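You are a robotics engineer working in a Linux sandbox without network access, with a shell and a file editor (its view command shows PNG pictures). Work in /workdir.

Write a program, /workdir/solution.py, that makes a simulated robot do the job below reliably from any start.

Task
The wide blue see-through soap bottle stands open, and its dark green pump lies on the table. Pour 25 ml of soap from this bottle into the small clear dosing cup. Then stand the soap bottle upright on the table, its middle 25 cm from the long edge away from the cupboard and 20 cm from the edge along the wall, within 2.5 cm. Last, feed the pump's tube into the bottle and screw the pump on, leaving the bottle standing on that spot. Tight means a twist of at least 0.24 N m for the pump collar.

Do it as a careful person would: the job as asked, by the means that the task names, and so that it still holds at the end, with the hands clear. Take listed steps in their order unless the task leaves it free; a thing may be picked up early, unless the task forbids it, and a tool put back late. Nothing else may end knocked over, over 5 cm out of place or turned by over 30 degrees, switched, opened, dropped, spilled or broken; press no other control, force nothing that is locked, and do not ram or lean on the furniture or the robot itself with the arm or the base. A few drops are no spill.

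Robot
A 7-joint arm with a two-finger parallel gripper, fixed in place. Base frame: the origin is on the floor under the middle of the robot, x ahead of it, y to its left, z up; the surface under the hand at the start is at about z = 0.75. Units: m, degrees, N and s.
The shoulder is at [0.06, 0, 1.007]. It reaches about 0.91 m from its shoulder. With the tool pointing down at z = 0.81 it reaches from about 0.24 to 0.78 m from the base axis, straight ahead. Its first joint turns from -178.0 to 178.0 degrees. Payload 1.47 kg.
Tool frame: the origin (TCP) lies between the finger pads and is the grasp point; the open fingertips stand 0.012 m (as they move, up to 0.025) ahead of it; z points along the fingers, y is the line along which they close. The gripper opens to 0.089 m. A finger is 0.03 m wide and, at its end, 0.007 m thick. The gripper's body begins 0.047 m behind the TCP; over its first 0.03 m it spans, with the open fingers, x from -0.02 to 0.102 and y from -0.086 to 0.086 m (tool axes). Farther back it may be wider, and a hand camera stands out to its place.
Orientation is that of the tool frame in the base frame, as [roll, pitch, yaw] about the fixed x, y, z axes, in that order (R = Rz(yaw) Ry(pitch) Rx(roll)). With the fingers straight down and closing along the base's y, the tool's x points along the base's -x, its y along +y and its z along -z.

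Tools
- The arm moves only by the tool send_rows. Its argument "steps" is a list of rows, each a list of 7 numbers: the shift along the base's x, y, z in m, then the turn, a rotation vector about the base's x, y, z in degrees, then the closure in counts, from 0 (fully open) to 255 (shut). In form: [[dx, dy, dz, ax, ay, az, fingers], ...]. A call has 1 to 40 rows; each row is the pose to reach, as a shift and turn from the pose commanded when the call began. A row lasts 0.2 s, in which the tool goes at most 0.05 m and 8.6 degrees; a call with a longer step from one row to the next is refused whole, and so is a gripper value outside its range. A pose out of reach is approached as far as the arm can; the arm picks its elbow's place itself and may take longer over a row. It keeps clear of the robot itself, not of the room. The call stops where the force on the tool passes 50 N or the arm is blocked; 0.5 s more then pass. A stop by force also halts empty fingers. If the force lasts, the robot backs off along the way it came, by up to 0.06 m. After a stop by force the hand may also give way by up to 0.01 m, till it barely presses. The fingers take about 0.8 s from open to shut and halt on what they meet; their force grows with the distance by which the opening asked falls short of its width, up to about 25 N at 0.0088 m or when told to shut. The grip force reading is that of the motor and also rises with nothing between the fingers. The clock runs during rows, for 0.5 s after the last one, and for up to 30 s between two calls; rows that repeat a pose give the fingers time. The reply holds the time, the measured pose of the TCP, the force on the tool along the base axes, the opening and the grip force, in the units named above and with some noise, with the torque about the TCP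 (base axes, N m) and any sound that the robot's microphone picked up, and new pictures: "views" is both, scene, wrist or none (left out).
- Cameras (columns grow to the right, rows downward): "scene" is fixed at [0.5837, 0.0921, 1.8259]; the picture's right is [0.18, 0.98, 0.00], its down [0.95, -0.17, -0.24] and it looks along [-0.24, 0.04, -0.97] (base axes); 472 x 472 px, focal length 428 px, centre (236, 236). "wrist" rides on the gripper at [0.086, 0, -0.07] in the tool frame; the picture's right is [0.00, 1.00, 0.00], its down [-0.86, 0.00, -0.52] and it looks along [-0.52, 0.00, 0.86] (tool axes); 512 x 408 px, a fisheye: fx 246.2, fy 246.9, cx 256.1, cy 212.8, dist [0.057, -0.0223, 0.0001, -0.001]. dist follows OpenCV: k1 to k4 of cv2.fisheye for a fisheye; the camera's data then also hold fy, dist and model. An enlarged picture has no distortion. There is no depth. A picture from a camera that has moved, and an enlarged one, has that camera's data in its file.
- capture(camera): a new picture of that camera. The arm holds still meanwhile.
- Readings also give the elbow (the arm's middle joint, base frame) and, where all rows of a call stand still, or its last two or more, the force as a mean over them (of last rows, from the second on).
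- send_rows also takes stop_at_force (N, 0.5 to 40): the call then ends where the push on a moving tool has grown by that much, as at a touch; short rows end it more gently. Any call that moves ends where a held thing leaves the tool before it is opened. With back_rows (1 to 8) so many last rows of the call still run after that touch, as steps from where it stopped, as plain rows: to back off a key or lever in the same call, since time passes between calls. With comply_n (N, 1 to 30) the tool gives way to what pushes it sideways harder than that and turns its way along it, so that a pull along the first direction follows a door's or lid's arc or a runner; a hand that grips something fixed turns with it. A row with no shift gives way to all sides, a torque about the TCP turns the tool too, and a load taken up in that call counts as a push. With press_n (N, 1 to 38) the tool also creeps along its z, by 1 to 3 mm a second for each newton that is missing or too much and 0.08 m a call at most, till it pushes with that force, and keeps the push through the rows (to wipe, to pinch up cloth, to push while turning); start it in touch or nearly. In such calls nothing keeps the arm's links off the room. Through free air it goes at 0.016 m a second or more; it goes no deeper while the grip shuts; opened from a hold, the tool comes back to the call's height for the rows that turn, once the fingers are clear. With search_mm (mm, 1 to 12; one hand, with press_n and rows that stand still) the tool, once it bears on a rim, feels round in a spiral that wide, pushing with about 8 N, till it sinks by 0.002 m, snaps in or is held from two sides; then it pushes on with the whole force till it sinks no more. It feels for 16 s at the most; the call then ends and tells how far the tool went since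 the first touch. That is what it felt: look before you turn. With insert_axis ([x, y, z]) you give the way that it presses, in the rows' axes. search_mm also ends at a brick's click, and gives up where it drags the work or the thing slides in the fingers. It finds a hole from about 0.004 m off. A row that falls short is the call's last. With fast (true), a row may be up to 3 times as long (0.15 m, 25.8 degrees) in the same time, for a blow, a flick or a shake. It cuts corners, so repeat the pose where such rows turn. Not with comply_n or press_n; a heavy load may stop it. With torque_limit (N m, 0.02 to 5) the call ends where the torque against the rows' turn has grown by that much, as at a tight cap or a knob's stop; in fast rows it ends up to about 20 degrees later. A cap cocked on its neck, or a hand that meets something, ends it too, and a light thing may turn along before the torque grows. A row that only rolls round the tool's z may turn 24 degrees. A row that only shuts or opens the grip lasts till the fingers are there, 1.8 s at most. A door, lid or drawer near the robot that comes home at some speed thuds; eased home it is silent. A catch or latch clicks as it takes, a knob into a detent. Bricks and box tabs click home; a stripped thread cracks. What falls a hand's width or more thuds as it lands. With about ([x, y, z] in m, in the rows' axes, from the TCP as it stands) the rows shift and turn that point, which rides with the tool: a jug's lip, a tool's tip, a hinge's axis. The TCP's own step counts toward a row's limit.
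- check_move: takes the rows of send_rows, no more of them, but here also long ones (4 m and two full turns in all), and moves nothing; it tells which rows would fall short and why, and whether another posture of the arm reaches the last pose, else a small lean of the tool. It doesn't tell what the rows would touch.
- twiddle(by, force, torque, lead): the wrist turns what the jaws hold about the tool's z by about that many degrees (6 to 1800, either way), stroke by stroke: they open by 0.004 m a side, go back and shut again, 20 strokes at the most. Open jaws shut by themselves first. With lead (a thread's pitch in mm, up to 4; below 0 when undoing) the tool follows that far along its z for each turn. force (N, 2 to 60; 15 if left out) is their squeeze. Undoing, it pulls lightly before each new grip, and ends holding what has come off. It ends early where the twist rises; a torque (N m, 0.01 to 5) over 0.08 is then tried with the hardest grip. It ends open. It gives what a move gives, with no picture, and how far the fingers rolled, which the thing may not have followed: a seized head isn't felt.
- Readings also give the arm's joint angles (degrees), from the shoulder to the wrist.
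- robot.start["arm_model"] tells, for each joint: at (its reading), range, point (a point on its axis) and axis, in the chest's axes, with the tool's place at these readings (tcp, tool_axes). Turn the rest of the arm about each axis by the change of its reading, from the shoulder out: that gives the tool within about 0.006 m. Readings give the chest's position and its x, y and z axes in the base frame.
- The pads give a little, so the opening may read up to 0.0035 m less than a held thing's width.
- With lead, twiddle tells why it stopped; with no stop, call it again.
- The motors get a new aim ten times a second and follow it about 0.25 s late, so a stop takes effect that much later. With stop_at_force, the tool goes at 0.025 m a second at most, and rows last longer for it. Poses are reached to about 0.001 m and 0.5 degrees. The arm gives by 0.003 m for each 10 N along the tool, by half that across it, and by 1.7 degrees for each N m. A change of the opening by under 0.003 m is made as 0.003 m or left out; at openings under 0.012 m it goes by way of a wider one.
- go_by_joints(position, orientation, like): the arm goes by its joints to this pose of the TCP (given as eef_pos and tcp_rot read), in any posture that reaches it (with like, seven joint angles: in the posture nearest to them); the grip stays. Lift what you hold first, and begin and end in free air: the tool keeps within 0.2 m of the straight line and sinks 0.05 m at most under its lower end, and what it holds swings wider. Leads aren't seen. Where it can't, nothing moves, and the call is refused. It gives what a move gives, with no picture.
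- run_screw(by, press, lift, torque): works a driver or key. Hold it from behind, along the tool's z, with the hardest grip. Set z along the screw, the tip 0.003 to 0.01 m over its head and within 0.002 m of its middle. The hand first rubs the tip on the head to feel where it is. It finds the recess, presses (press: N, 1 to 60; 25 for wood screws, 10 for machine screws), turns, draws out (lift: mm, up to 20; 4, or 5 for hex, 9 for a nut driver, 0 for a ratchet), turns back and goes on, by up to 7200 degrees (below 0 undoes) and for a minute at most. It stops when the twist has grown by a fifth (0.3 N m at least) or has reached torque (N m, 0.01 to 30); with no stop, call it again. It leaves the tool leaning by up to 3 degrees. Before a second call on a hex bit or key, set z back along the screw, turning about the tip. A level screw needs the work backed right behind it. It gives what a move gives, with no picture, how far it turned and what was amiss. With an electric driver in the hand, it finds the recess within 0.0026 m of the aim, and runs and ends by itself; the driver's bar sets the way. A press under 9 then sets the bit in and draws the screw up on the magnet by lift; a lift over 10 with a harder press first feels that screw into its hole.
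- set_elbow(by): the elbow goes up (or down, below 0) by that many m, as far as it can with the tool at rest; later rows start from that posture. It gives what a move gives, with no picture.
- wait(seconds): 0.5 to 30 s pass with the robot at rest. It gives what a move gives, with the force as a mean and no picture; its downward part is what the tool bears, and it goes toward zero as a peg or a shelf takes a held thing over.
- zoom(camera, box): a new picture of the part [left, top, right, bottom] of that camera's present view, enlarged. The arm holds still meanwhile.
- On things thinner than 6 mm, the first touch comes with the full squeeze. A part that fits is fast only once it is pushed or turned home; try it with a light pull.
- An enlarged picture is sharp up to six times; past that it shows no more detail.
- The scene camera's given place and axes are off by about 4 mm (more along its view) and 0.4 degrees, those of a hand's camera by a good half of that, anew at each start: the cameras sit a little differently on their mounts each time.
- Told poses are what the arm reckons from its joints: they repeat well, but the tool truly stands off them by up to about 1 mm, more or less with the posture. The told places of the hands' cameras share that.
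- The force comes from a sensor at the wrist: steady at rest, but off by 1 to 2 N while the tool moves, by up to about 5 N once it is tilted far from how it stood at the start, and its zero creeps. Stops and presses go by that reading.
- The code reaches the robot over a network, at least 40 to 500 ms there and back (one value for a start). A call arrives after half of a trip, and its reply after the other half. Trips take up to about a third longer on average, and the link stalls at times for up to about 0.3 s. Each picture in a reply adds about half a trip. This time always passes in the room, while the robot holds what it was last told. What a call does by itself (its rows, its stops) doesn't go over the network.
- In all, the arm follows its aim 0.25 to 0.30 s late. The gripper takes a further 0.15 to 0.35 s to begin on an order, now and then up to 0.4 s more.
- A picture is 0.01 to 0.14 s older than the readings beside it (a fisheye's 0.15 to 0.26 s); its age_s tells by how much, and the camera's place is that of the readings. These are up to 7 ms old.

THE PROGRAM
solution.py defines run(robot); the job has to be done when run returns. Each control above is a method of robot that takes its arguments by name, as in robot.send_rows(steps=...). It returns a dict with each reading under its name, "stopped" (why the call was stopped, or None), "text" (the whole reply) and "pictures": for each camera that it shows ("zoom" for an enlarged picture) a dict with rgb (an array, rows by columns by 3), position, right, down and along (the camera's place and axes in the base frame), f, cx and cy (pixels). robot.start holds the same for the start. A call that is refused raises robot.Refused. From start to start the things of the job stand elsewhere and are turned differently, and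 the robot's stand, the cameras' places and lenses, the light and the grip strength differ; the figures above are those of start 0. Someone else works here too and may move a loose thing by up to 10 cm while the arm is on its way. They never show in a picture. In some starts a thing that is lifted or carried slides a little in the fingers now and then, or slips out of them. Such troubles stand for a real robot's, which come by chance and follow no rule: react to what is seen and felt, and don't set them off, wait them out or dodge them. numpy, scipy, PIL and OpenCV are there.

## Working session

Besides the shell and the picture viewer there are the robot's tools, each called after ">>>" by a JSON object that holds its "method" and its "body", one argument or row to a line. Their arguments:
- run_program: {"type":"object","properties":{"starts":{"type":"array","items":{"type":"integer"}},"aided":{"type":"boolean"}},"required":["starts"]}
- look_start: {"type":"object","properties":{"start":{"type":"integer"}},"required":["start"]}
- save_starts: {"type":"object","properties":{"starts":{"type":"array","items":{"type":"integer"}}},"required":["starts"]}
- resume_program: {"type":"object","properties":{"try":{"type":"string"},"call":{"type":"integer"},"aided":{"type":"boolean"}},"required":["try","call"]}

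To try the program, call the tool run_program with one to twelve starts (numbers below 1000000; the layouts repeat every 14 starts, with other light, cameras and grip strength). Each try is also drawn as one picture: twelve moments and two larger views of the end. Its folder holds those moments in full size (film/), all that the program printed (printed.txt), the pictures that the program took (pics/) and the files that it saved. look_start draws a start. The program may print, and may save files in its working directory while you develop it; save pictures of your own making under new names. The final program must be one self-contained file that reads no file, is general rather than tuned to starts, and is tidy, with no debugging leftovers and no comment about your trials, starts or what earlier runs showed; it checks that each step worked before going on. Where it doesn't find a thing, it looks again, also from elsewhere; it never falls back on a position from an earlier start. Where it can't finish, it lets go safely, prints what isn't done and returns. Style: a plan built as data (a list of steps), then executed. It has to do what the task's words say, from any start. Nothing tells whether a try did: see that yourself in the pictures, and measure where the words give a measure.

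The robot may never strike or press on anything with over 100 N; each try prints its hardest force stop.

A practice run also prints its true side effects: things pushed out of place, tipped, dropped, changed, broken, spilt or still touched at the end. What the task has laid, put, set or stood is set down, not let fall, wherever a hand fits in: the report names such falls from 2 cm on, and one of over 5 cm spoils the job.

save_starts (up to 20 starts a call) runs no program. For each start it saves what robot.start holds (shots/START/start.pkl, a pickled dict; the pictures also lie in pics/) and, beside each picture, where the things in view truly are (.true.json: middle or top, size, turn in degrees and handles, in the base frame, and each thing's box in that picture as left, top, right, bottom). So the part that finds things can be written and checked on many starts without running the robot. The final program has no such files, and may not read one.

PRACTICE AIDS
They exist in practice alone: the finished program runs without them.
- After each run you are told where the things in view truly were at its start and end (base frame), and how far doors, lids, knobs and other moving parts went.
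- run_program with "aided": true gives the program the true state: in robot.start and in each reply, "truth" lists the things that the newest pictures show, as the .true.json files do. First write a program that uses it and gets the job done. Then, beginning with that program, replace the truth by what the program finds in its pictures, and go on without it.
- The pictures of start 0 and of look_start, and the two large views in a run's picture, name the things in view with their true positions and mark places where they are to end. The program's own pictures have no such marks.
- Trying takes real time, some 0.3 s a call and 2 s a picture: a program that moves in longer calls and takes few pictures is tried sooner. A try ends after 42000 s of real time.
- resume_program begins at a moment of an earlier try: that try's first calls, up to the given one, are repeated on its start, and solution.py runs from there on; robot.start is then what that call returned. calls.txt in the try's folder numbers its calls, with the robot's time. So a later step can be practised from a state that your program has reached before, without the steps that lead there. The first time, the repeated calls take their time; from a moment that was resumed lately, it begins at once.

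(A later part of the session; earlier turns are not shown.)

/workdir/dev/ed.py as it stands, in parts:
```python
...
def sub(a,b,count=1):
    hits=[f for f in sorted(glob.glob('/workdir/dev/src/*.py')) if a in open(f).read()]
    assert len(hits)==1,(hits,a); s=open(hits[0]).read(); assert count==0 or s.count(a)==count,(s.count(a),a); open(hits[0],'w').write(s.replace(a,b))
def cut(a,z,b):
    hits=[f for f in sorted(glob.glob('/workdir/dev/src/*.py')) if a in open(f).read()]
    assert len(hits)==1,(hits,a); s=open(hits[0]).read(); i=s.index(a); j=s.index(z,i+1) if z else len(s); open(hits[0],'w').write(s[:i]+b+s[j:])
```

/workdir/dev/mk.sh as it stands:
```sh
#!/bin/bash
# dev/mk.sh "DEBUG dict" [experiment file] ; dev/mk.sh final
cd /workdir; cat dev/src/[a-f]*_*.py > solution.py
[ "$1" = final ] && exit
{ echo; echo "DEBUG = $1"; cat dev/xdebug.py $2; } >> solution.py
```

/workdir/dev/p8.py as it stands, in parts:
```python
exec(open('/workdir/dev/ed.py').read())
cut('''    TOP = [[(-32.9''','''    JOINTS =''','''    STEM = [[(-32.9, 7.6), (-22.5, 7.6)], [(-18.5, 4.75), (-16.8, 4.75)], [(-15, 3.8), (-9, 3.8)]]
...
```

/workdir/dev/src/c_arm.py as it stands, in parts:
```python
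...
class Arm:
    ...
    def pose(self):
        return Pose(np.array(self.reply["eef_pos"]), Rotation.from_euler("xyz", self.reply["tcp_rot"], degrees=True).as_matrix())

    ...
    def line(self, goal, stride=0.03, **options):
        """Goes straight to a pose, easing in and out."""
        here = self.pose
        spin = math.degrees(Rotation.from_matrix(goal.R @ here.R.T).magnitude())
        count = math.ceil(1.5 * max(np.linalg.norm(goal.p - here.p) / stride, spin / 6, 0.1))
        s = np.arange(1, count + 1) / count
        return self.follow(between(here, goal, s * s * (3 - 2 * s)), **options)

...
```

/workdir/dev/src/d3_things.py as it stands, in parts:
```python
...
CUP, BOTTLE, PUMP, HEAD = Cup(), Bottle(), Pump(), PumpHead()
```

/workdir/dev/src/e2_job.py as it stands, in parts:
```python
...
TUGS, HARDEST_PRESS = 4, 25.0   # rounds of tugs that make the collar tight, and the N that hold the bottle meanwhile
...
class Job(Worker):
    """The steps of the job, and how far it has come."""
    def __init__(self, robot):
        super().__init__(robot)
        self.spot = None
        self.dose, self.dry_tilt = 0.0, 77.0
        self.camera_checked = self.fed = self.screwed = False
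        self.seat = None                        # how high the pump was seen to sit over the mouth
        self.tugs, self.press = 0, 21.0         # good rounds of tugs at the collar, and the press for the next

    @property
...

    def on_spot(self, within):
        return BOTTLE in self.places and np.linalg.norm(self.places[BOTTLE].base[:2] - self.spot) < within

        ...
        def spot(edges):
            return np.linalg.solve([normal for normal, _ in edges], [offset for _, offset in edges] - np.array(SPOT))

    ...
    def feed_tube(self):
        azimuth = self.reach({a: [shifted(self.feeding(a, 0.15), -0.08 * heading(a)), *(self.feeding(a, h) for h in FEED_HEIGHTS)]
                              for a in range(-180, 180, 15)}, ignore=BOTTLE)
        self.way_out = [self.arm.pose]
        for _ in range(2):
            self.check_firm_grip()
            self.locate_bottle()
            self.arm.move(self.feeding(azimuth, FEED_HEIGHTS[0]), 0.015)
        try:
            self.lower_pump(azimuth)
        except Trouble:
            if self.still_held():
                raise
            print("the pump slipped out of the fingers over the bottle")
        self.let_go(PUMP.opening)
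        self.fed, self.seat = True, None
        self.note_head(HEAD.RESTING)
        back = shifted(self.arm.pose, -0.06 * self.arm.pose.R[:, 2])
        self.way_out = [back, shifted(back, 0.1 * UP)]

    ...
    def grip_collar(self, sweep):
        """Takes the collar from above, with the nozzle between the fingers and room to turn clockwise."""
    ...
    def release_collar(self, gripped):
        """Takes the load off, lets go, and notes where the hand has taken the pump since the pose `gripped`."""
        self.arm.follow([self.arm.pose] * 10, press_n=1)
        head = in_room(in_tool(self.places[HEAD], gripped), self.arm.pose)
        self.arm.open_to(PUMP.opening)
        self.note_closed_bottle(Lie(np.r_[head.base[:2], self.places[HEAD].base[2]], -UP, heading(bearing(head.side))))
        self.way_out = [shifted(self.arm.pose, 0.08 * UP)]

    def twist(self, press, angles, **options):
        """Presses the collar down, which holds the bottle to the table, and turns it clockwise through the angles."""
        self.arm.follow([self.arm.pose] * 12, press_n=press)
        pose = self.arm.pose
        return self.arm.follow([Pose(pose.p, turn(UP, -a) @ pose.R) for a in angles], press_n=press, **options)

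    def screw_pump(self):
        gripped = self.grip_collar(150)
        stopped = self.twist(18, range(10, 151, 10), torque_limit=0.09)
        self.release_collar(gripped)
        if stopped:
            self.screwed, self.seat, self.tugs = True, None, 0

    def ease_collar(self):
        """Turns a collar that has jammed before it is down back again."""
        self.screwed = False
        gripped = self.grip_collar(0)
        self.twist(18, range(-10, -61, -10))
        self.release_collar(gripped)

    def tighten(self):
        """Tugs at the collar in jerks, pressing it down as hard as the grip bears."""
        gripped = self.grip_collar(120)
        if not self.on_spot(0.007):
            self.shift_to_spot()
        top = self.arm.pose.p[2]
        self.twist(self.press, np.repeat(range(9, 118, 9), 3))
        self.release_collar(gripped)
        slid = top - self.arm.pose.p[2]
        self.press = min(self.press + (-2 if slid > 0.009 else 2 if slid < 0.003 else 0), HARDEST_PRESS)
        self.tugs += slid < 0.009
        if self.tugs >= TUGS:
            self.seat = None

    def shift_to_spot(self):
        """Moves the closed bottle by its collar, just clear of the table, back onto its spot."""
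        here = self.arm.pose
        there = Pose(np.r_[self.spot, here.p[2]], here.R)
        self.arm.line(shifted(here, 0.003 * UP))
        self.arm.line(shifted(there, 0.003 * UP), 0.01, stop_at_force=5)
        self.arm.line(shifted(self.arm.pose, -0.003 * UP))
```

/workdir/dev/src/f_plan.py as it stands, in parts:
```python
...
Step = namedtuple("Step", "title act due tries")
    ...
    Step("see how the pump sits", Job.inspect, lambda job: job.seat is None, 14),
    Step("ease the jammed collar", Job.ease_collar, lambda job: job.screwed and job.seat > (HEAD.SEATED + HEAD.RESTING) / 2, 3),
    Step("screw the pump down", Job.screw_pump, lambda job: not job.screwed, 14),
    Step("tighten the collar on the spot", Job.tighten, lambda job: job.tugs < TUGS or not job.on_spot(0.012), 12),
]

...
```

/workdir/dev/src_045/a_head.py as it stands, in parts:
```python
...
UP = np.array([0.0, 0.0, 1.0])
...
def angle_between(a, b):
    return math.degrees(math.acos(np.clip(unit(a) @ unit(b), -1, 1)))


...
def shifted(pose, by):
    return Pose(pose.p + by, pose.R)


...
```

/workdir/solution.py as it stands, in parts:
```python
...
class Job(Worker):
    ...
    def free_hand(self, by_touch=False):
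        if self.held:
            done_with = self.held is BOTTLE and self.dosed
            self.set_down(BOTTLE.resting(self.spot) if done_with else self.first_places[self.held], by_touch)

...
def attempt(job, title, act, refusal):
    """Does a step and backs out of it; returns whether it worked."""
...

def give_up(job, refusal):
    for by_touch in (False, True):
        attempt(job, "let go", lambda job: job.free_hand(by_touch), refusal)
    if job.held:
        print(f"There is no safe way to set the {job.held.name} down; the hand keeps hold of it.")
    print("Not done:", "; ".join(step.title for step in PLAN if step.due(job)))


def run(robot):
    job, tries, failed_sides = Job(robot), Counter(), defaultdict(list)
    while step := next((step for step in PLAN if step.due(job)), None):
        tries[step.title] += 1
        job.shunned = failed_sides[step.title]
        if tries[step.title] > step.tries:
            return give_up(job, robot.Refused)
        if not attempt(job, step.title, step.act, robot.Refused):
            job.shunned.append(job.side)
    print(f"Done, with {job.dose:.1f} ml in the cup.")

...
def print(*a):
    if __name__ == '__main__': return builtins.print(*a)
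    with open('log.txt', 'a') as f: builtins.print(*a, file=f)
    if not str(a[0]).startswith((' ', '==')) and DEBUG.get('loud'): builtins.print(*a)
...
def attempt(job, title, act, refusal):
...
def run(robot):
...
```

```bash
cd /workdir; cat dev/src/d2_survey.py dev/src/d3_things.py
```

```text
# ---------------------------------------------------------------- the table and what stands on it

def beyond(edges, X):
    """How far the points X lie outside the table's edges."""
    return np.max([X[..., :2] @ normal - offset for normal, offset in edges], axis=0)


def oddness(view, hand_full):
    """How unlike the table's wood each pixel is: about 0 for wood, 1 for grey, NaN if it tells nothing."""
    red, green, blue = np.moveaxis(np.log(cv2.GaussianBlur(view.rgb, (0, 0), 1.0) + 4), -1, 0)
    tint = np.dstack([red - green, red - blue])
    if view.bend is not None:
        x, y, z = np.moveaxis(view.rays() @ view.axes.T, -1, 0)
        fingers = (y > 0.12 * z) & (np.abs(x) > 0.28 * z) & (np.abs(x) < 1.9 * y + 0.3 * z)
        tint[fingers | (y > (0.0 if hand_full else 0.5) * z) | (z < 0.55)] = np.nan
    on_top = view.sample(tint, view.pixels(Room.grid(0.02)[10:36, 25:58])).reshape(-1, 2)
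    less_green, less_blue = np.moveaxis(np.nanpercentile(on_top, 60, axis=0) - tint, -1, 0)
    pale = (less_green / 0.2 + less_blue / 0.42) / 2
    return np.maximum(pale, np.abs(less_blue - 2.0 * less_green) / 0.22).astype(np.float32)


class Survey:
    """What a set of pictures tells of the table. `edges` are its near edge and the one at the wall."""

    def __init__(self, views, edges=None, hand_full=False):
        self.views = [(view, oddness(view, hand_full)) for view in views]
        self.edges = edges or [self.edge([-1, 0], [(0.5, y) for y in np.arange(-0.1, 0.45, 0.01)]),
                               self.edge([0, 1], [(x, 0.2) for x in np.arange(0.33, 0.8, 0.01)])]
        for view, odd in self.views:
            odd[beyond(self.edges, view.on_table()) > -0.008] = np.nan

    def readings(self, X):
        """Oddness at the points X, one row for each picture."""
        return np.array([view.sample(odd, view.pixels(X)) for view, odd in self.views])

    def edge(self, outward, starts):
        """The edge that is met going outward from these places, as outward normal and offset."""
        outward, steps = np.array(outward, float), np.arange(0.0, 0.7, 0.002)
        lines = np.array(starts)[:, None] + steps[:, None] * outward
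        odd = np.ma.median(np.ma.masked_invalid(self.readings(np.insert(lines, 2, TABLE_Z, axis=-1))), axis=0).filled(1.2)
        last = np.argmax(np.cumsum(np.clip(0.7 - odd, -0.25, 0.5), axis=1), axis=1)
        points = lines[np.arange(len(lines)), last] + 0.001 * outward
        normals = np.array([turn(UP, a)[:2, :2] @ outward for a in np.arange(-25, 25, 0.25)])
        offsets = normals @ points.T
        misses = np.abs(offsets - np.median(offsets, axis=1, keepdims=True))
        best = np.minimum(misses, 0.008).mean(axis=1).argmin()
        if np.mean(misses[best] < 0.008) < 0.5:
            raise Trouble("an edge of the table does not show")
        return normals[best], np.median(offsets[best])

    def heights(self):
        """How high something may stand on each cell of the room's grid."""
        grid, votes = Room.grid(Room.CELL), []
        for level in (np.arange(15) + 0.5) * Room.CELL:
            odd = self.readings(grid + level * UP)
            seen_through = np.nansum(np.clip((0.6 - odd) / 0.3, 0, 1), axis=0)
            votes.append(np.where(np.isfinite(odd).any(axis=0), np.maximum(1 - seen_through, -0.5), 0.001))
        heights = np.argmax(np.cumsum([0 * votes[0], *votes], axis=0), axis=0) * Room.CELL
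        return np.where(beyond(self.edges, grid) < -0.035, heights, 0.0)

    def candidates(self, thing, near=None):
        """The ways in which the thing most likely rests on the table, best first."""
        cell = 0.005
        grid, layers = Room.grid(cell), {}
        for height in set(thing.marks[:, 2]):
            odd = np.clip(self.readings(grid + height * UP), 0, 1)
            layers[height] = (np.nansum(odd, axis=0) + 0.1) / (np.isfinite(odd).sum(axis=0) + 0.3)
        scores = []
        for angle in thing.headings:
            shifts = np.rint(thing.marks[:, :2] @ turn(UP, -angle)[:2, :2] / cell).astype(int)
            scores.append(sum(weight * np.roll(layers[height], -shift, (0, 1)) for shift, (*_, height, weight) in zip(shifts, thing.marks)))
        score, which = np.max(scores, axis=0), np.argmax(scores, axis=0)
        allowed = beyond(self.edges, grid) < -0.01
        if near is not None:
            allowed &= np.linalg.norm(grid[..., :2] - near[:2], axis=-1) < 0.16
        peaks = map(tuple, np.argwhere(allowed & (score == ndimage.maximum_filter(score, 11))))
        return [thing.resting(grid[peak], thing.headings[which[peak]]) for peak in sorted(peaks, key=lambda peak: -score[peak])[:4]]


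# ---------------------------------------------------------------- the things of the job

def ring(radius, height):
    return [(*(radius * heading(a)[:2]), height) for a in range(0, 360, 45)]


def marks(inside, outside):
    """Weighted points, from millimetres, that lie in a thing on the table or just outside it."""
    return np.array([(*np.divide(point, 1000), sign / len(points))
                     for points, sign in ((inside, 1), (outside, -1)) for point in points])


class Thing:
    """A turned thing: `shape` to know it by, `girth` as balls (place on its axis, radius) that cover it."""

    headings = [0]
    base_height, slope = 0.0, 90.0                              # how it rests on the table
    play = (0.015, 0.015, 0.004, 0, 0, 0, 0)                    # how far a guess of its place may be off
    FINE_PLAY = (0.005, 0.0005, 0.005, 0.3, 10, 0.3, 0)         # between the fingers, after a first fit
    good_fit = 0.38

    def settled(self, lie):
        return lie

    def outline(self, lie, eye):
        return self.shape.outline(lie.base, lie.axis, eye)

    def balls(self, lie):
        return np.array([(*(lie.base + along * lie.axis), radius) for along, radius in self.girth])

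    def is_loose(self, grip):
        """Whether it lies in the fingers so far from how it should that it has to be taken anew."""
        lie = self.resting((0, 0))
        best = in_tool(lie, self.grasp(lie, min(self.grasps, key=self.grasps.get)))
        return np.linalg.norm(grip.base - best.base) > self.loose_at[0] or angle_between(grip.axis, best.axis) > self.loose_at[1]

    def resting(self, xy, angle=0):
        side = heading(angle - 90)
        return Lie(on_table(xy, self.base_height), turn(side, self.slope) @ heading(angle), side)


class Cup(Thing):
    """Measured from its foot."""

    name = "dosing cup"
    shape = Shape([[(1, 18.3), (47, 24.15)]], rings=[(48, 24.45), (1, 18.05)], spacing=2.0)
    girth = [(0.012, 0.022), (0.036, 0.028)]
    marks = marks(ring(11, 5) + ring(17, 45), ring(36, 5) + ring(36, 45) + ring(12, 110))
    play, good_fit = (0.015, 0.015, 0.013, 0, 0, 0, 0), 0.32
    # What it holds when the soap, which climbs the wall a little, shows up to these heights.
    LEVELS, MILLILITRES = [0.001, 0.0092, 0.0172, 0.0244, 0.0313, 0.0376, 0.048], [0, 7.0, 16.2, 25.3, 34.9, 44.3, 61.4]

    def content(self, lie, view):
        """Millilitres of soap, by how high its yellow stands on the far wall."""
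        height, angle = np.meshgrid(np.arange(0, 0.046, 0.0001), np.radians(np.r_[-50:-12, 13:51]), indexing="ij")
        away = unit((lie.base - view.position) * [1, 1, 0])
        out = np.cos(angle)[..., None] * away + np.sin(angle)[..., None] * np.cross(UP, away)
        wall = lie.base + height[..., None] * UP + (0.01765 + 0.127 * height)[..., None] * out
        red, green, blue = np.moveaxis(np.log(view.sample(view.rgb, view.pixels(wall), 0.0) + 4), -1, 0)
        yellow = np.median(green - blue - 1.1 * (red - green), axis=1)
        wet = np.nonzero(yellow > np.median(yellow[-40:]) + 0.16)[0]
        return float(np.interp(height[wet[-1], 0] + 0.00018, self.LEVELS, self.MILLILITRES)) if len(wet) else 0.0


class Bottle(Thing):
    """Measured from its mouth, with its axis pointing out of it."""

    name = "soap bottle"
    shape = Shape([[(-133.8, 0), (-133.8, 29.1), (-127.8, 32.55), (-43, 32.55), (-37, 31.9), (-30.8, 29.4), (-24.9, 24.6), (-20.7, 17.4)],
                   [(-44, 31.45), (-43, 31.45), (-37.3, 30.8), (-31.4, 28.4), (-25.8, 23.9), (-21.8, 17.1)]],
                  rings=[(0, 11.3), (0, 9.1)] * 2)
    girth = [(-0.108, 0.04), (-0.075, 0.036), (-0.048, 0.035), (-0.01, 0.016)]
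    marks = marks(ring(20, 50) + ring(22, 90) + ring(5, 120), ring(50, 50) + ring(48, 90) + ring(40, 120))
    base_height = 0.134
    good_fit = 0.3
    PLAY_ON_TABLE = (0.005, 0.005, 0, 0, 0, 0, 0)
    width, opening = 0.062, WIDEST
    play_in_hand, loose_at = (0.035, 0.004, 0.035, 2, 25, 2, 0), (0.018, 20)
    PITCH = 35
    grasps = dict.fromkeys(range(-180, 180, 15), 0)             # azimuth: handicap

    def grasp(self, lie, azimuth):
        R = hand_axes(azimuth, self.PITCH)
        return Pose(lie.base - 0.056 * UP - 0.004 * R[:, 2], R)

    def way_in(self, grasp):
        back = -heading(bearing(grasp.R[:, 2]))
        return [shifted(grasp, by) for by in (0.085 * back + 0.09 * UP, 0.085 * back + 0.02 * UP, 0.04 * back, 0)]


class Pump(Thing):
    """Measured from the top of its collar toward the tip of its tube, which bends to its `side`."""

    name = "pump"
    STEM = [[(-32.9, 7.6), (-22.5, 7.6)], [(-18.5, 4.75), (-16.8, 4.75)], [(-15, 3.8), (-9, 3.8)]]
    shape = Shape(STEM + [[(-7.4, 4), (-7.4, 8.25), (-2, 8.25)], [(1, 11), (1, 13.5), (21.6, 13.5), (21.6, 6)],
                          [(24, 5.5), (31.8, 5.5)], [(31.8, 5.5), (35.4, 3.6)], [(35.4, 3.6), (42.6, 3.6)], [(42.6, 3.6), (46.1, 2.2)]],
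                  bands=[(21.6, 13.5), (1, 13.5), (-7.4, 8.25), (-21.5, 7.6), (-32.9, 7.6)], spacing=1.5)
    JOINTS = np.array([(46, 0), (81, 0), (106, 1.1), (125.9, 4.2)]) / 1000      # of the tube, along and across
    TUBE = [Shape([[(0, 2.12), (35, 2.12)]]), Shape([[(0, 2.12), (25, 2.12)]]),
            Shape([[(0, 2.12), (20.1, 2.12)]], bands=[(20.1, 2.12)] * 5)]
    girth = [(-0.026, 0.02), (0.012, 0.018), (0.045, 0.012), (0.07, 0.012), (0.095, 0.012), (0.118, 0.012)]
    marks = marks([(s, 0, 13) for s in (-28, -5, 5, 15, 30)] + [(10, -8, 13), (10, 8, 13)] + [(s, 0, 22) for s in range(45, 120, 18)],
                  [(s, w, 13) for s in (-10, 15, 45, 75, 105) for w in (-25, 25)] + [(-55, 0, 13)])
    headings = range(0, 360, 5)
    base_height, slope = 0.013, 6.6
    width, opening = 0.0274, 0.05
    play = (0.015, 0.015, 0.005, 5, 5, 10, 180)
    play_in_hand, loose_at = (0.014, 0.004, 0.014, 4, 20, 4, 0), (0.01, 20)
    grasps = {45: 0, 55: 3, 75: 12, 95: 12, 115: 12}            # pitch: handicap

    def settled(self, lie):
        level = unit(np.cross(UP, lie.axis))
        return lie._replace(side=math.copysign(1, level @ lie.side) * level)

    def outline(self, lie, eye):
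        joints = [lie.base + along * lie.axis + across * lie.side for along, across in self.JOINTS]
        tube = [shape.outline(a, unit(b - a), eye) for shape, a, b in zip(self.TUBE, joints, joints[1:])]
        return joined(super().outline(lie, eye), *tube)

    def grasp(self, lie, pitch):
        return Pose(on_table(lie.base + 0.004 * lie.axis, 0.0295), hand_axes(bearing(lie.axis), pitch))

    def way_in(self, grasp):
        return [shifted(grasp, -back * grasp.R[:, 2]) for back in (0.14, 0.05, 0.02, 0)]


class PumpHead(Thing):
    """What shows of the pump when it sits on the bottle; its nozzle points to its `side`."""

    name = "pump's head"
    shape = Shape([[(-40, 6), (-38.5, 8.7), (-36, 9.4), (-33.5, 8.4)], [(1, 13.5), (21.6, 13.5)]] + Pump.STEM,
                  bands=[(21.6, 13.5), (1, 13.5)], spacing=1.5)
    NOZZLE = Shape([[(10, 7.0), (15, 5.4)], [(15, 5.4), (21, 4.1)], [(21, 4.1), (35, 2.9)]], spacing=1.5)
    girth = [(-0.03, 0.038), (0.012, 0.018)]
    play, good_fit = (0.012, 0.012, 0.008, 0, 0, 0, 180), 0.42
    SEATED, RESTING = 0.0025, 0.007                             # heights of its base over the bottle's mouth

    def outline(self, lie, eye):
        nozzle = self.NOZZLE.outline(lie.base - 0.036 * lie.axis, unit(lie.side + 0.18 * lie.axis), eye)
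        return joined(super().outline(lie, eye), nozzle)


CUP, BOTTLE, PUMP, HEAD = Cup(), Bottle(), Pump(), PumpHead()
```

```bash
cd /workdir; cat dev/src/e1_hand.py; cat dev/xdebug.py; cat dev/sum.sh dev/ed.py
```

```text
# ---------------------------------------------------------------- finding and handling things

# Places (x, y) of the hand, with its azimuth and pitch, from which all of the table shows.
LOOKOUTS = [(0.29, 0.38, 180, 90), (0.29, 0.10, 180, 90), (0.29, -0.20, 180, 90),
            (0.40, -0.25, 0, 60), (0.42, 0.08, 0, 60), (0.40, 0.38, 0, 60),
            (0.62, 0.38, 0, 60), (0.70, 0.10, 0, 60), (0.66, -0.20, 0, 60)]


class Worker:
    """Keeps track of the things on the table and in the hand, and moves among them."""

    def __init__(self, robot):
        self.room = Room()
        self.arm = Arm(robot, self.room)
        self.survey = self.edges = None
        self.surveys = 0
        self.places = {}                # thing: how it rests
        self.missing = {}               # thing: where it was last
        self.held = self.grip = None    # the thing in the hand, and how it lies in the tool's frame
        self.first_places = {}          # thing: how it rested when it was first picked up
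        self.way_out = []               # poses that lead from the work back to free air
        self.side, self.shunned = 0, [] # the side last worked from, and those from which this step has failed

    @property
    def tilt(self):
        return angle_between(self.arm.pose.R @ self.grip.axis, UP)

    @property
    def loose(self):
        return self.held is not None and self.held.is_loose(self.grip)

    def reach(self, paths, ignore=None, mind_load=False, handicaps=None):
        """Goes to the beginning of the best of the paths, {angle: poses}, and returns its angle."""
        def cost(choice):
            failures = sum(abs(wrapped(choice.key - side)) < 50 for side in self.shunned)
            return choice.cost + 3 * failures + (handicaps[choice.key] if handicaps else 0)

        hand = hand_balls(self.held.opening if self.held else self.arm.opening)
        balls = np.vstack([hand, self.held.balls(self.grip)]) if self.held else hand
        upright = (self.grip.axis, max(45, self.tilt + 2)) if self.held is BOTTLE else None
        choices = self.arm.planner.choices(paths, self.arm.q, balls if mind_load else hand, ignore)
        for choice in sorted(choices, key=cost)[:8]:
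            if self.arm.travel(choice.q, balls, upright):
                self.side = choice.key
                return choice.key
        raise Trouble("the arm finds no free way there")

    def look_at(self, point, distance, avoid=(), pitch=68):
        """Aims the hand's camera at a point from a side not yet used, and returns that side."""
        sight = self.arm.mount.p + distance * unit([-0.28, 0, 0.96])
        axes = {a: hand_axes(a, pitch) for a in range(-180, 180, 30) if all(abs(wrapped(a - used)) >= 60 for used in avoid)}
        return self.reach({a: [Pose(point - R @ sight, R)] for a, R in axes.items()}, mind_load=True)

    def look_out(self, x, y, azimuth, pitch):
        """A picture from about that lookout, a little elsewhere with each new survey."""
        aside = 0.025 * heading(110 * self.surveys) * (self.surveys > 1)
        self.reach({lean: [Pose(on_table((x, y), 0.39) + aside, hand_axes(azimuth + lean, pitch))] for lean in (-10, 0, 10)})
        return self.arm.picture()

    def survey_table(self):
        self.surveys += 1
        views = []
        for lookout in LOOKOUTS:
            views.append(self.look_out(*lookout))
            if lookout in LOOKOUTS[0:3:2]:
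                views.append(self.arm.overview())
        self.survey = Survey(views, self.edges)
        self.edges, self.missing, self.room.things = self.survey.edges, {}, {}
        self.room.wall = self.edges[1]
        self.room.set_clutter(np.minimum(self.survey.heights(), self.room.heights))
        for thing, lie in self.places.items():
            self.note(thing, lie)

    def search_about(self, point):
        """A survey of the table round a point, seen from two sides and from above."""
        sides, views = [], []
        for _ in range(2):
            sides.append(self.look_at(on_table(point), 0.42, sides))
            views += [self.arm.picture(), self.arm.overview()]
        return Survey(views, self.edges, hand_full=self.held is not None)

    def find(self, thing):
        last = self.missing.pop(thing, None)
        survey = self.survey if last is None else self.search_about(last)
        for guess in survey.candidates(thing, last):
            try:
                self.look_at(thing.balls(guess)[:, :3].mean(axis=0), 0.3)
            except Trouble:
                continue
            lie = self.sight(thing, guess)
            if lie is not None:
                return self.note(thing, lie)
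        self.survey = None
        raise Trouble(f"the {thing.name} is nowhere to be seen")

    def sight(self, thing, guess, edges=None):
        """How a thing lies near a guess, by a close look, or None if it is not there."""
        edges = edges or Edges(self.arm.close_up(thing.balls(guess)))
        if thing is self.held:
            for play in (thing.play_in_hand, thing.FINE_PLAY):
                lie, score = edges.find(thing, guess, play, self.arm.pose)
                guess = lie._replace(side=guess.side)
        else:
            lie, score = edges.find(thing, guess, thing.play)
            guess = thing.settled(lie)
        return guess if score > thing.good_fit else None

    def note(self, thing, lie):
        self.places[thing] = lie
        self.room.put(thing, thing.balls(lie))

    def forget(self, thing):
        self.places.pop(thing, None)
        self.room.things.pop(thing, None)

    def miss(self, thing, point):
        """Notes that a thing is somewhere about a point, and keeps the arm off all that part of the table."""
        self.forget(thing)
        self.missing[thing] = point
        self.room.things[thing] = np.array([[*on_table(point, thing.base_height - 0.08), 0.15]])

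    def confirm(self, thing, edges=None):
        """Looks whether a thing still rests where it did, and returns its exact lie."""
        lie = self.sight(thing, self.places[thing], edges)
        if lie is None:
            self.miss(thing, self.places[thing].base)
            raise Trouble(f"the {thing.name} is not where it was")
        self.note(thing, lie)
        return lie

    def check_grip(self):
        """Looks how the held thing lies in the fingers, for it may have slid."""
        lie = self.sight(self.held, in_room(self.grip, self.arm.pose))
        if lie is None or not self.still_held():
            raise Trouble(f"the {self.held.name} does not show in the fingers")
        self.grip = in_tool(lie, self.arm.pose)

    def check_firm_grip(self):
        self.check_grip()
        if self.loose:
            raise Trouble(f"the {self.held.name} has slid in the fingers")

    def holding(self, base, axis, R):
        """The pose, with axes near R, that brings the held thing's base and axis there."""
        R = turn_onto(R @ self.grip.axis, axis) @ R
        return Pose(base - R @ self.grip.base, R)

    def take(self, thing):
        def path(angle):
            return thing.way_in(thing.grasp(self.places[thing], angle))

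        self.arm.open_to(thing.opening)
        angle = self.reach({angle: path(angle) for angle in thing.grasps}, ignore=thing, handicaps=thing.grasps)
        for stage in (1, 2, 3):
            if stage < 3:
                self.confirm(thing)
            self.way_out = path(angle)[stage - 1::-1]
            self.arm.move(path(angle)[stage], 0.015)
        lie = self.confirm(thing)
        if np.linalg.norm(path(angle)[-1].p - self.arm.pose.p) > 0.007:
            raise Trouble(f"the {thing.name} is not between the fingers")
        self.arm.shut()
        if abs(self.arm.opening - thing.width) > 0.004:
            self.arm.open_to(thing.opening)
            raise Trouble(f"the fingers did not shut on the {thing.name} as they should")
        self.held, self.grip = thing, in_tool(lie, self.arm.pose)
        self.first_places.setdefault(thing, thing.resting(lie.base, bearing(lie.axis)))
        self.forget(thing)
        self.way_out = []
        self.arm.move(shifted(self.arm.pose, 0.07 * UP), 0.015)
        self.check_grip()

    def lower(self, pose, force=3.5):
        """Goes down toward a pose, and a little past it, till something bears; returns how far above it."""
        for _ in range(3):
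            before = self.arm.pose.p[2]
            self.arm.line(shifted(pose, -0.012 * UP), 0.01, stop_at_force=force)
            above = self.arm.pose.p[2] - pose.p[2]
            if above < 0.004 or before - self.arm.pose.p[2] < 0.002 or not self.still_held():
                break
        return above

    def set_down(self, lie, by_touch=False):
        """Sets the held thing down to rest as `lie`, and lets go; `by_touch` if it does not show in the fingers."""
        def path(angle):
            down = self.holding(lie.base, lie.axis, thing.grasp(lie, angle).R)
            return [shifted(down, 0.07 * UP), *thing.way_in(down)[::-1]]

        thing = self.held
        angle = self.reach({angle: path(angle) for angle in thing.grasps})
        if not by_touch:
            self.check_grip()
        above, down = path(angle)[:2]
        self.way_out = [above]
        self.arm.move(shifted(down, 0.045 * UP))
        if not -0.011 < self.lower(down) < (0.045 if by_touch else 0.012):
            raise Trouble(f"the {thing.name} did not meet the table where it should")
        self.let_go(thing.opening)
        self.note(thing, lie)
        self.way_out = thing.way_in(self.arm.pose)[-2::-1]
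        self.withdraw()
        self.confirm(thing)

    def let_go(self, opening):
        self.arm.open_to(opening)
        self.held = self.grip = None

    def still_held(self):
        return self.held is None or self.arm.opening > self.held.width - 0.006

    def withdraw(self):
        """Backs out of the work into free air."""
        while self.way_out:
            self.arm.line(self.way_out.pop(0), 0.02)

    def recover(self):
        """After trouble: notices a thing that has left the fingers, and backs out."""
        self.arm.rest(1.0)
        if not self.still_held():
            print(f"the {self.held.name} slipped out of the fingers")
            self.miss(self.held, in_room(self.grip, self.arm.pose).base)
            self.let_go(WIDEST)
        self.withdraw()


# ======== development wrapper (never part of the final program)
import pickle, time, os, glob
import builtins
LAST = [None]
def print(*a):
    if __name__ == '__main__': return builtins.print(*a)
    with open('log.txt', 'a') as f: builtins.print(*a, file=f)
    if not str(a[0]).startswith((' ', '==')) and DEBUG.get('loud'): builtins.print(*a)
np.set_printoptions(precision=4, suppress=True, linewidth=200)
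NAMES = {CUP: 'dosing cup', BOTTLE: 'soap pump bottle', PUMP: 'pump swivel', HEAD: 'pump swivel'}
THINGS = dict(CUP=CUP, BOTTLE=BOTTLE, PUMP=PUMP, HEAD=HEAD)
TRUTH, FITS, J = {}, [], [None]
class Pk(pickle.Pickler):
    def persistent_id(self, o):
        for k, t in THINGS.items():
            if o is t: return k
        if J[0] is not None and o is J[0].arm.robot: return 'robot'
        if type(o).__name__ in ('Job','Room','Arm','Linkage','Planner','View','Survey'):
            if id(o) in self.seen: return ('ref', id(o))
            self.seen[id(o)] = o
            return ('obj', id(o), type(o).__name__, dict(o.__dict__))
        if type(o).__name__ in ('Pose','Lie'): return ('nt', type(o).__name__, list(o))
class Un(pickle.Unpickler):
    def persistent_load(self, k):
        if k == 'robot': return self.robot
        if isinstance(k, str): return THINGS[k]
        if k[0] == 'nt': return globals()[k[1]](*k[2])
        if k[0] == 'ref': return self.seen[k[1]]
        o = self.seen[k[1]] = object.__new__(globals()[k[2]]); o.__dict__.update(k[3]); return o
def save(job, name):
    with open(name, 'wb') as f:
        p = Pk(f); p.seen = {}; p.dump(job)
def say(tag):
    r = J[0].arm.reply
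    print(f"   {tag} t {r['t']} p {r['eef_pos']} rot {r['tcp_rot']} F {r.get('mean force', r['force'])} T {r['ft_torque']} w {r['grip_width']} {r['finger_force']} {(r['stopped'] or '')[:90]}")
_call = Arm.call
def call(self, control, **k):
    r = LAST[0] = _call(self, control, **k)
    for t in r.get('truth', []): TRUTH[t['name']] = t
    if control == 'send_rows' and (r['stopped'] or 'press_n' in k) and DEBUG.get('moves', 1): say(control + str({a: b for a, b in k.items() if a != 'steps'}))
    return r
Arm.call = call
KEPT = [0]
def keep(view, **k):
    KEPT[0] += 1; d = dict(view.__dict__); d['rgb'] = d['rgb'].astype(np.uint8)
    pickle.dump(dict(view=d, pose=list(J[0].arm.pose), truth=dict(TRUTH), t=J[0].arm.reply['t'], cam=J[0].arm.camera_error, **k), open(f'keep_{KEPT[0]:03d}.pkl', 'wb'))
_find = Edges.find
def find(self, thing, guess, *reach):
    t0 = time.process_time(); lie, s = _find(self, thing, guess, *reach); t = TRUTH.get(NAMES[thing]); e = ''
    if t:
        c = lie.base + lie.axis * {CUP: 0.024, BOTTLE: -0.067}.get(thing, 0); e = ((c - np.array(t.get('pivot', t['centre']))) * 1000).round(1)
    pose = J[0].arm.pose; g = in_tool(lie, pose)
    if thing.name in DEBUG.get('keep', ()): keep(self.view, thing=[k for k in THINGS if THINGS[k] is thing][0], guess=list(guess), found=list(lie), held=J[0].held is thing, score=s)
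    if DEBUG.get('fits', 1):
        print(f"      fit {thing.name} s {s:.2f} moved {((lie.base - guess.base) * 1000).round(1)} err {e}" + (f" grip {(g.base * 1000).round(1)} th {math.degrees(math.atan2(g.axis[0], g.axis[2])):.1f} y {g.axis[1] * 57:.1f} {g.side.round(1)}" if J[0].held is thing else f" side {bearing(lie.side):.0f} ax {lie.axis.round(2)}" if thing in (PUMP, HEAD) else '') + f" {time.process_time() - t0:.1f}s")
    return lie, s
Edges.find = find
_feel = Job.feel_for_neck
def feel(self):
    t, p = self.arm.reply['t'], self.arm.pose.p; _feel(self); print(f"tapped {(self.arm.reply['t'] - t) / 1.7:.0f} moved {((self.arm.pose.p - p) * 1000).round(1)} az {self.side} F {self.arm.reply['force']}")
Job.feel_for_neck = feel
_read = Job.read_cup
def read_cup(self, confirm=True):
    r = _read(self, confirm)
    print(f"      dose {self.dose:.1f} t {self.arm.reply['t']} tilt {self.tilt if self.held else 0:.1f}")
    return r
Job.read_cup = read_cup
if DEBUG.get('dry'):
    def dry(job):
        azimuth = job.reach({a: [job.pouring(a, tilt) for tilt in (40, 55, 70, 85, 100)] for a in range(-180, 180, 15)}, ignore=CUP, mind_load=True)
        job.confirm(CUP); job.check_firm_grip(); job.dose = 25
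    PLAN[:] = [s._replace(act=dry) if s.title.startswith('pour') else s for s in PLAN]
_attempt = attempt
class Stop(Exception): pass
def attempt(job, title, act, refusal):
    if title == DEBUG.get('stop'): raise Stop
    print(f"== {title} t {job.arm.reply['t']}")
    ok = _attempt(job, title, act, refusal)
    if title.startswith('check the hand'): print('   camera', job.arm.camera_error * 1000)
    if title.startswith(('see how', 'screw', 'tighten', 'ease')) and 'pump collar' in TRUTH:
        job.arm.picture(); b, c, s = TRUTH['soap pump bottle'], TRUTH['pump collar'], TRUTH['pump swivel']
        print(f"   >> seat {job.seat and round(job.seat * 1000, 1)} rel {wrapped(c['yaw'] - b['yaw'] + 90) - 90:.0f} pivot {s['pivot'][2]} off {((np.array(b['centre'][:2]) - job.spot) * 1000).round(0)} tilt {b['tilt']} {c['tilt']} press {job.press:.0f} tugs {job.tugs}")
    if title.startswith('measure') and 'table top' in TRUTH and job.spot is not None: print('   spot err', (job.spot - np.array(TRUTH['table top']['top'][:2]) - [-0.22, 0.425]) * 1000)
    if any(title.startswith(k) for k in DEBUG.get('save', ())):
        job.arm.rest(0.5); sv = job.survey
        save(job, f"state_{job.arm.reply['t']:.1f}.pkl"); print(f"   saved {job.arm.reply['t']:.1f}")
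    return ok
_Job, _run = Job, run
def run(robot):
    global Job
    if DEBUG.get('resume'):
        f = glob.glob(f"/workdir/runs/{DEBUG['resume']}/state_{DEBUG.get('state', robot.start['t']):.1f}.pkl") or print('NO STATE', robot.start['t'])
        u = Un(open(f[0], 'rb')); u.robot, u.seen = robot, {}; job = u.load(); job.arm.reply = robot.start
    else:
        job = _Job(robot)
    J[0] = job
    for t in robot.start.get('truth', []): TRUTH[t['name']] = t
    if 'experiment' in globals() and not DEBUG.get('stop') and not DEBUG.get('after'): return experiment(job)
    class Same:
        def __new__(cls, robot): return job
        free_hand = _Job.free_hand
    Job = Same
    try:
        _run(robot)
        if DEBUG.get('after'):
            job.arm.rest(0.5); save(job, f"state_{job.arm.reply['t']:.1f}.pkl"); print(f"   saved {job.arm.reply['t']:.1f}"); raise Stop
    except Stop:
        if 'experiment' in globals(): experiment(job)
    finally: Job = _Job

def quick(job, tag=''):
    v = job.arm.close_up(CUP.balls(job.places[CUP])); e = Edges(v)
    d = CUP.content(job.confirm(CUP, e), v)
    print(f"      level {d:.2f} t {job.arm.reply['t']} {tag}")
    return d
def empty_cup(job):
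    """Turns the cup over, so that the report tells how much was in it."""
    arm, base = job.arm, job.places[CUP].base
    def path(a):
        R = hand_axes(a, 50); g = Pose(base + 0.036 * UP, R)
        return [shifted(g, 0.12 * UP - 0.04 * heading(a)), shifted(g, 0.05 * UP - 0.02 * heading(a)), g, shifted(g, 0.1 * UP)] + [Pose(g.p + 0.14 * UP, R @ turn(UP, r)) for r in (0, 60, 120, 180)]
    arm.open_to(WIDEST)
    a = job.reach({a: path(a) for a in range(-180, 180, 30)}, ignore=CUP)
    P = path(a)
    arm.line(P[1]); arm.line(P[2]); arm.open_to(0.04); say('cup gripped'); arm.line(P[3]); arm.line(P[2]); arm.open_to(WIDEST); arm.line(P[1]); quick(job, 'after lift')
    arm.line(P[2]); arm.open_to(0.04)
    for p in P[3:]: arm.line(p)
    arm.line(Pose(P[-1].p, turn_onto(P[-1].R @ P[2].R.T @ UP, -UP) @ P[-1].R))
    arm.rest(10); arm.picture()

def disc(c, v):
    red, green, blue = np.moveaxis(np.log(v.rgb + 4), -1, 0); y = (green - blue - 1.1 * (red - green)).astype(np.float32)
    hs = np.arange(0.002, 0.04, 0.0001); a = np.radians(np.arange(0, 360, 4)); out = np.c_[np.cos(a), np.sin(a), 0 * a]
    def ringv(dr): return v.sample(y, v.pixels(c.base + hs[:, None, None] * UP + (0.01765 + 0.127 * hs + dr)[:, None, None] * out), 0.)
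    h = hs[(ringv(-0.0004) - ringv(0.0004)).mean(1).argmax()]
    return float(np.interp(h + 0.0004, CUP.LEVELS, CUP.MILLILITRES))
def quick(job, tag='', refit=True):
    v = job.arm.close_up(CUP.balls(job.places[CUP]))
    c = job.confirm(CUP, Edges(v)) if refit else job.places[CUP]
    d = CUP.content(c, v); R = v.axes.T @ job.arm.mount.R
    hand = angle_between(R @ [math.cos(math.radians(35)), 0, -math.sin(math.radians(35))], UP)
    print(f"      level {d:.1f} disc {disc(c, v):.1f} hand {hand:.2f} t {job.arm.reply['t']} {tag}")
    return d

if DEBUG.get('shove'):
    SHOVES = {'find the soap bottle': BOTTLE, 'pick up the bottle': CUP, 'find the pump': PUMP, 'pick up the pump': BOTTLE, 'feed the tube into the bottle': HEAD}
    _attempt2 = attempt
    def attempt(job, title, act, refusal):
        ok = _attempt2(job, title, act, refusal)
        if ok and title in SHOVES:
            thing = SHOVES.pop(title); rnd = np.random.default_rng(int(job.arm.reply['t'] * 10)); lie = job.places[thing]
            saved = dict(job.room.things); job.room.things.pop(thing)
            if thing is HEAD: job.room.things.pop(BOTTLE)
            for _ in range(200):
                d = rnd.choice([0.025, 0.04, 0.065, 0.1]) * heading(rnd.uniform(0, 360)); p = lie.base + d
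                free = all(job.room.distance(on_table(p + k * lie.axis * [1, 1, 0], 0.05)[None])[0] > 0.045 and job.room.distance(on_table(p, 0.1)[None])[0] > 0.08 for k in (0, 0.06, 0.12))
                if free and beyond(job.edges, p) < -0.07 and 0.33 < np.linalg.norm(p[:2]) < 0.72: break
            else: d = np.zeros(3)
            job.room.things = saved; job.note(thing, lie._replace(base=lie.base + d))
            if thing is HEAD: job.note(BOTTLE, job.places[BOTTLE]._replace(base=job.places[BOTTLE].base + d))
            if title in ('pick up the pump', 'feed the tube into the bottle'): job.spot = job.spot + d[:2]
            print(f"SHOVE {thing.name} {(d * 1000).round()}")
        return ok
#!/bin/bash
# dev/sum.sh RUN : one-glance summary of each start of a run
for d in /workdir/runs/$1_start*; do echo "--- $(basename $d)"; grep -v '^ \|^==' $d/log.txt | cut -c1-150 | uniq -c | head -${2:-12}
grep '>>' $d/log.txt | awk '{printf "%s/%s ", $3, $5} END {print ""; print $0}'; done
import glob
def sub(a,b,count=1):
    hits=[f for f in sorted(glob.glob('/workdir/dev/src/*.py')) if a in open(f).read()]
    assert len(hits)==1,(hits,a); s=open(hits[0]).read(); assert count==0 or s.count(a)==count,(s.count(a),a); open(hits[0],'w').write(s.replace(a,b))
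def cut(a,z,b):
    hits=[f for f in sorted(glob.glob('/workdir/dev/src/*.py')) if a in open(f).read()]
    assert len(hits)==1,(hits,a); s=open(hits[0]).read(); i=s.index(a); j=s.index(z,i+1) if z else len(s); open(hits[0],'w').write(s[:i]+b+s[j:])
```

```bash
cd /workdir; cp -r dev/src dev/src_057; cat > /tmp/e.py <<'EOF'
exec(open('/workdir/dev/ed.py').read())
sub("""        self.seat = None                        # how high the pump was seen to sit over the mouth
""","""        self.seat = None                        # how high the pump was seen to sit over the mouth
        self.turned = 0.0                       # how far its collar has been turned
""")
sub("""    def on_spot(self, within):""","""    @property
    def jammed(self):
        \"\"\"Whether the collar has become stiff while the pump still sits high.\"\"\"
        return self.screwed and self.seat > HEAD.RESTING - (0.0022 if self.turned < 360 else 0.001)

    def on_spot(self, within):""")
sub("        self.fed, self.seat = True, None\n","        self.fed, self.seat, self.turned = True, None, 0.0\n")
sub("""        self.release_collar(gripped)
        if stopped:
""","""        self.turned += angle_between(gripped.R[:, 0], self.arm.pose.R[:, 0])
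        self.release_collar(gripped)
        if stopped or self.turned > 900:
""")
sub("""        self.twist(18, range(-10, -61, -10))
""","""        self.twist(18, range(-10, -61, -10))
        self.turned -= 60
""")
sub("""        if not self.on_spot(0.007):
            self.shift_to_spot()
""","")
cut("    def shift_to_spot(self):",None,'''    def shift_to_spot(self):
        """Moves the closed bottle by its collar, just clear of the table, back onto its spot."""
        gripped = self.grip_collar(0)
        there = shifted(gripped, np.r_[self.spot - self.places[BOTTLE].base[:2], 0.003])
        self.arm.line(shifted(gripped, 0.003 * UP))
        self.arm.line(there, 0.01, stop_at_force=5)
        self.arm.line(shifted(self.arm.pose, -0.003 * UP))
        self.release_collar(gripped)
        self.seat = None
''')
sub("""Job.ease_collar, lambda job: job.screwed and job.seat > (HEAD.SEATED + HEAD.RESTING) / 2, 3),""","""Job.ease_collar, lambda job: job.jammed, 3),""")
sub("""    Step("tighten the collar on the spot", Job.tighten, lambda job: job.tugs < TUGS or not job.on_spot(0.012), 12),
""","""    Step("shift the closed bottle back onto its spot", Job.shift_to_spot, lambda job: not job.on_spot(0.01), 8),
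    Step("tighten the collar", Job.tighten, lambda job: job.tugs < TUGS, 12),
""")
sub("""    SEATED, RESTING = 0.0025, 0.007                             # heights of its base over the bottle's mouth""",
    """    RESTING = 0.007                                             # its base over the bottle's mouth before it is screwed down""")
EOF
python3 /tmp/e.py; grep -n "SEATED" dev/src/* dev/xdebug.py; sed -i "s/title.startswith(('see how', 'screw', 'tighten', 'ease'))/title.startswith(('see how', 'screw', 'tighten', 'ease', 'shift'))/; s/press {job.press:.0f} tugs {job.tugs}/press {job.press:.0f} tugs {job.tugs} turned {job.turned:.0f}/" dev/xdebug.py; for s in 34 38; do grep '>>\|^==' runs/057_start$s/log.txt | tail -26 | cut -c1-130; done
```

```text
== pick up the pump t 136.2
== find the pump t 160.2
== pick up the pump t 166.6
== feed the tube into the bottle t 185.7
== see how the pump sits t 223.0
   >> seat 6.9 rel 28 pivot 0.894 off [ 1. -3.] tilt 0 0 press 21 tugs 0
== screw the pump down t 224.8
   >> seat 6.9 rel -122 pivot 0.893 off [-0. -3.] tilt 0 0 press 21 tugs 0
== screw the pump down t 256.5
   >> seat 6.9 rel 89 pivot 0.891 off [-1. -3.] tilt 0 0 press 21 tugs 0
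== screw the pump down t 278.2
   >> seat None rel -56 pivot 0.89 off [ 2. -0.] tilt 0 0 press 21 tugs 0
== see how the pump sits t 306.0
   >> seat 3.7 rel -56 pivot 0.89 off [ 2. -0.] tilt 0 0 press 21 tugs 0
== tighten the collar on the spot t 311.7
   >> seat 3.7 rel -64 pivot 0.89 off [-2. -0.] tilt 0 0 press 23 tugs 1
== tighten the collar on the spot t 343.0
   >> seat 3.7 rel -64 pivot 0.89 off [-4. -1.] tilt 0 0 press 21 tugs 1
== tighten the collar on the spot t 373.6
   >> seat 3.7 rel -64 pivot 0.89 off [-5. -2.] tilt 0 0 press 21 tugs 2
== tighten the collar on the spot t 400.9
   >> seat 3.7 rel -65 pivot 0.89 off [-5. -3.] tilt 0 0 press 21 tugs 3
== tighten the collar on the spot t 431.7
   >> seat None rel -65 pivot 0.89 off [-1. -2.] tilt 0 0 press 23 tugs 4
== see how the pump sits t 462.6
   >> seat 1.2 rel -65 pivot 0.89 off [-1. -2.] tilt 0 0 press 23 tugs 4
== pick up the bottle t 57.9
== pour the dose into the cup t 81.1
== stand the bottle on its spot t 85.1
== find the pump t 103.6
== pick up the pump t 109.6
== feed the tube into the bottle t 130.9
== see how the pump sits t 169.9
   >> seat 5.3 rel 83 pivot 0.894 off [-0. -0.] tilt 0 0 press 21 tugs 0
== screw the pump down t 171.0
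   >> seat 5.3 rel -70 pivot 0.892 off [-2. -1.] tilt 0 0 press 21 tugs 0
== screw the pump down t 201.0
   >> seat 5.3 rel -217 pivot 0.891 off [-2.  2.] tilt 0 0 press 21 tugs 0
== screw the pump down t 223.1
   >> seat None rel 13 pivot 0.89 off [4. 1.] tilt 0 0 press 21 tugs 0
== see how the pump sits t 250.4
   >> seat 1.7 rel 13 pivot 0.89 off [4. 1.] tilt 0 0 press 21 tugs 0
== tighten the collar on the spot t 256.3
   >> seat 1.7 rel 6 pivot 0.89 off [5. 1.] tilt 0 0 press 23 tugs 1
== tighten the collar on the spot t 288.0
   >> seat 1.7 rel 4 pivot 0.89 off [5. 2.] tilt 0 0 press 23 tugs 2
== tighten the collar on the spot t 319.5
   >> seat 1.7 rel 3 pivot 0.89 off [5. 1.] tilt 0 0 press 23 tugs 3
== tighten the collar on the spot t 346.4
   >> seat None rel 3 pivot 0.89 off [8. 1.] tilt 0 0 press 23 tugs 4
== see how the pump sits t 379.2
   >> seat 2.2 rel 3 pivot 0.89 off [8. 1.] tilt 0 0 press 23 tugs 4
```

```bash
cd /workdir; cat > /tmp/e.py <<'EOF'
exec(open('/workdir/dev/ed.py').read())
sub("return self.screwed and self.seat > HEAD.RESTING","return self.screwed and self.seat is not None and self.seat > HEAD.RESTING")
cut("def give_up(job, refusal):","def run(robot):",'''def give_up(job, title, refusal):
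    """Sets down what is in the hand, and tells which parts of the job are left."""
    for by_touch in (False, True):
        attempt(job, "let go", lambda job: job.free_hand(by_touch), refusal)
    if job.held:
        print(f"There is no safe way to set the {job.held.name} down; the hand keeps hold of it.")
    parts = {"pouring the dose": job.dosed, "standing the bottle on its spot": job.on_spot(0.02),
             "feeding the tube in": job.fed, "screwing the pump on tight": job.tugs >= TUGS and not job.jammed}
    print(f"Could not {title}. Not done:", "; ".join(part for part, done in parts.items() if not done) or "the last check")


''')
sub("return give_up(job, robot.Refused)","return give_up(job, step.title, robot.Refused)")
EOF
python3 /tmp/e.py; cat dev/x9.py; dev/mk.sh "dict(stop='stand the bottle on its spot', fits=0)" dev/x9.py; python3 -c "import ast;ast.parse(open('solution.py').read())"
```

```text
def experiment(job):
    arm = job.arm; DEBUG['fits'] = 0
    job.set_down(job.first_places[BOTTLE]); job.withdraw()
    sides = []
    for pitch in (68, 90, 50):
        try:
            sides.append(job.look_at(job.places[CUP].base + 0.024 * UP, 0.2, sides, pitch)); job.read_cup(); print('seen', pitch, round(job.dose, 1))
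        except Trouble as t: print(t)
    base = job.places[CUP].base
    arm.open_to(0.07)
    def cup_path(a):
        g = Pose(base + 0.042 * UP, hand_axes(a, 35)); mid = 0.7 * base + 0.3 * on_table(0.5 * heading(bearing(base))) + 0.15 * UP
        return [shifted(g, 0.12 * UP), shifted(g, 0.05 * UP), g, shifted(g, 0.1 * UP)] + [Pose(mid, hand_axes(a, p)) for p in (60, 85, 110, 135, 155)]
    a = job.reach({a: cup_path(a) for a in range(-180, 180, 15)}, ignore=CUP); P = cup_path(a)
    arm.line(P[1]); arm.line(P[2]); arm.open_to(0.040); say('cup gripped')
    for p in P[3:]: arm.line(p, 0.015)
    arm.rest(20); v = arm.picture(); cv2.imwrite('tipped.png', v.rgb[..., ::-1].astype(np.uint8))
```

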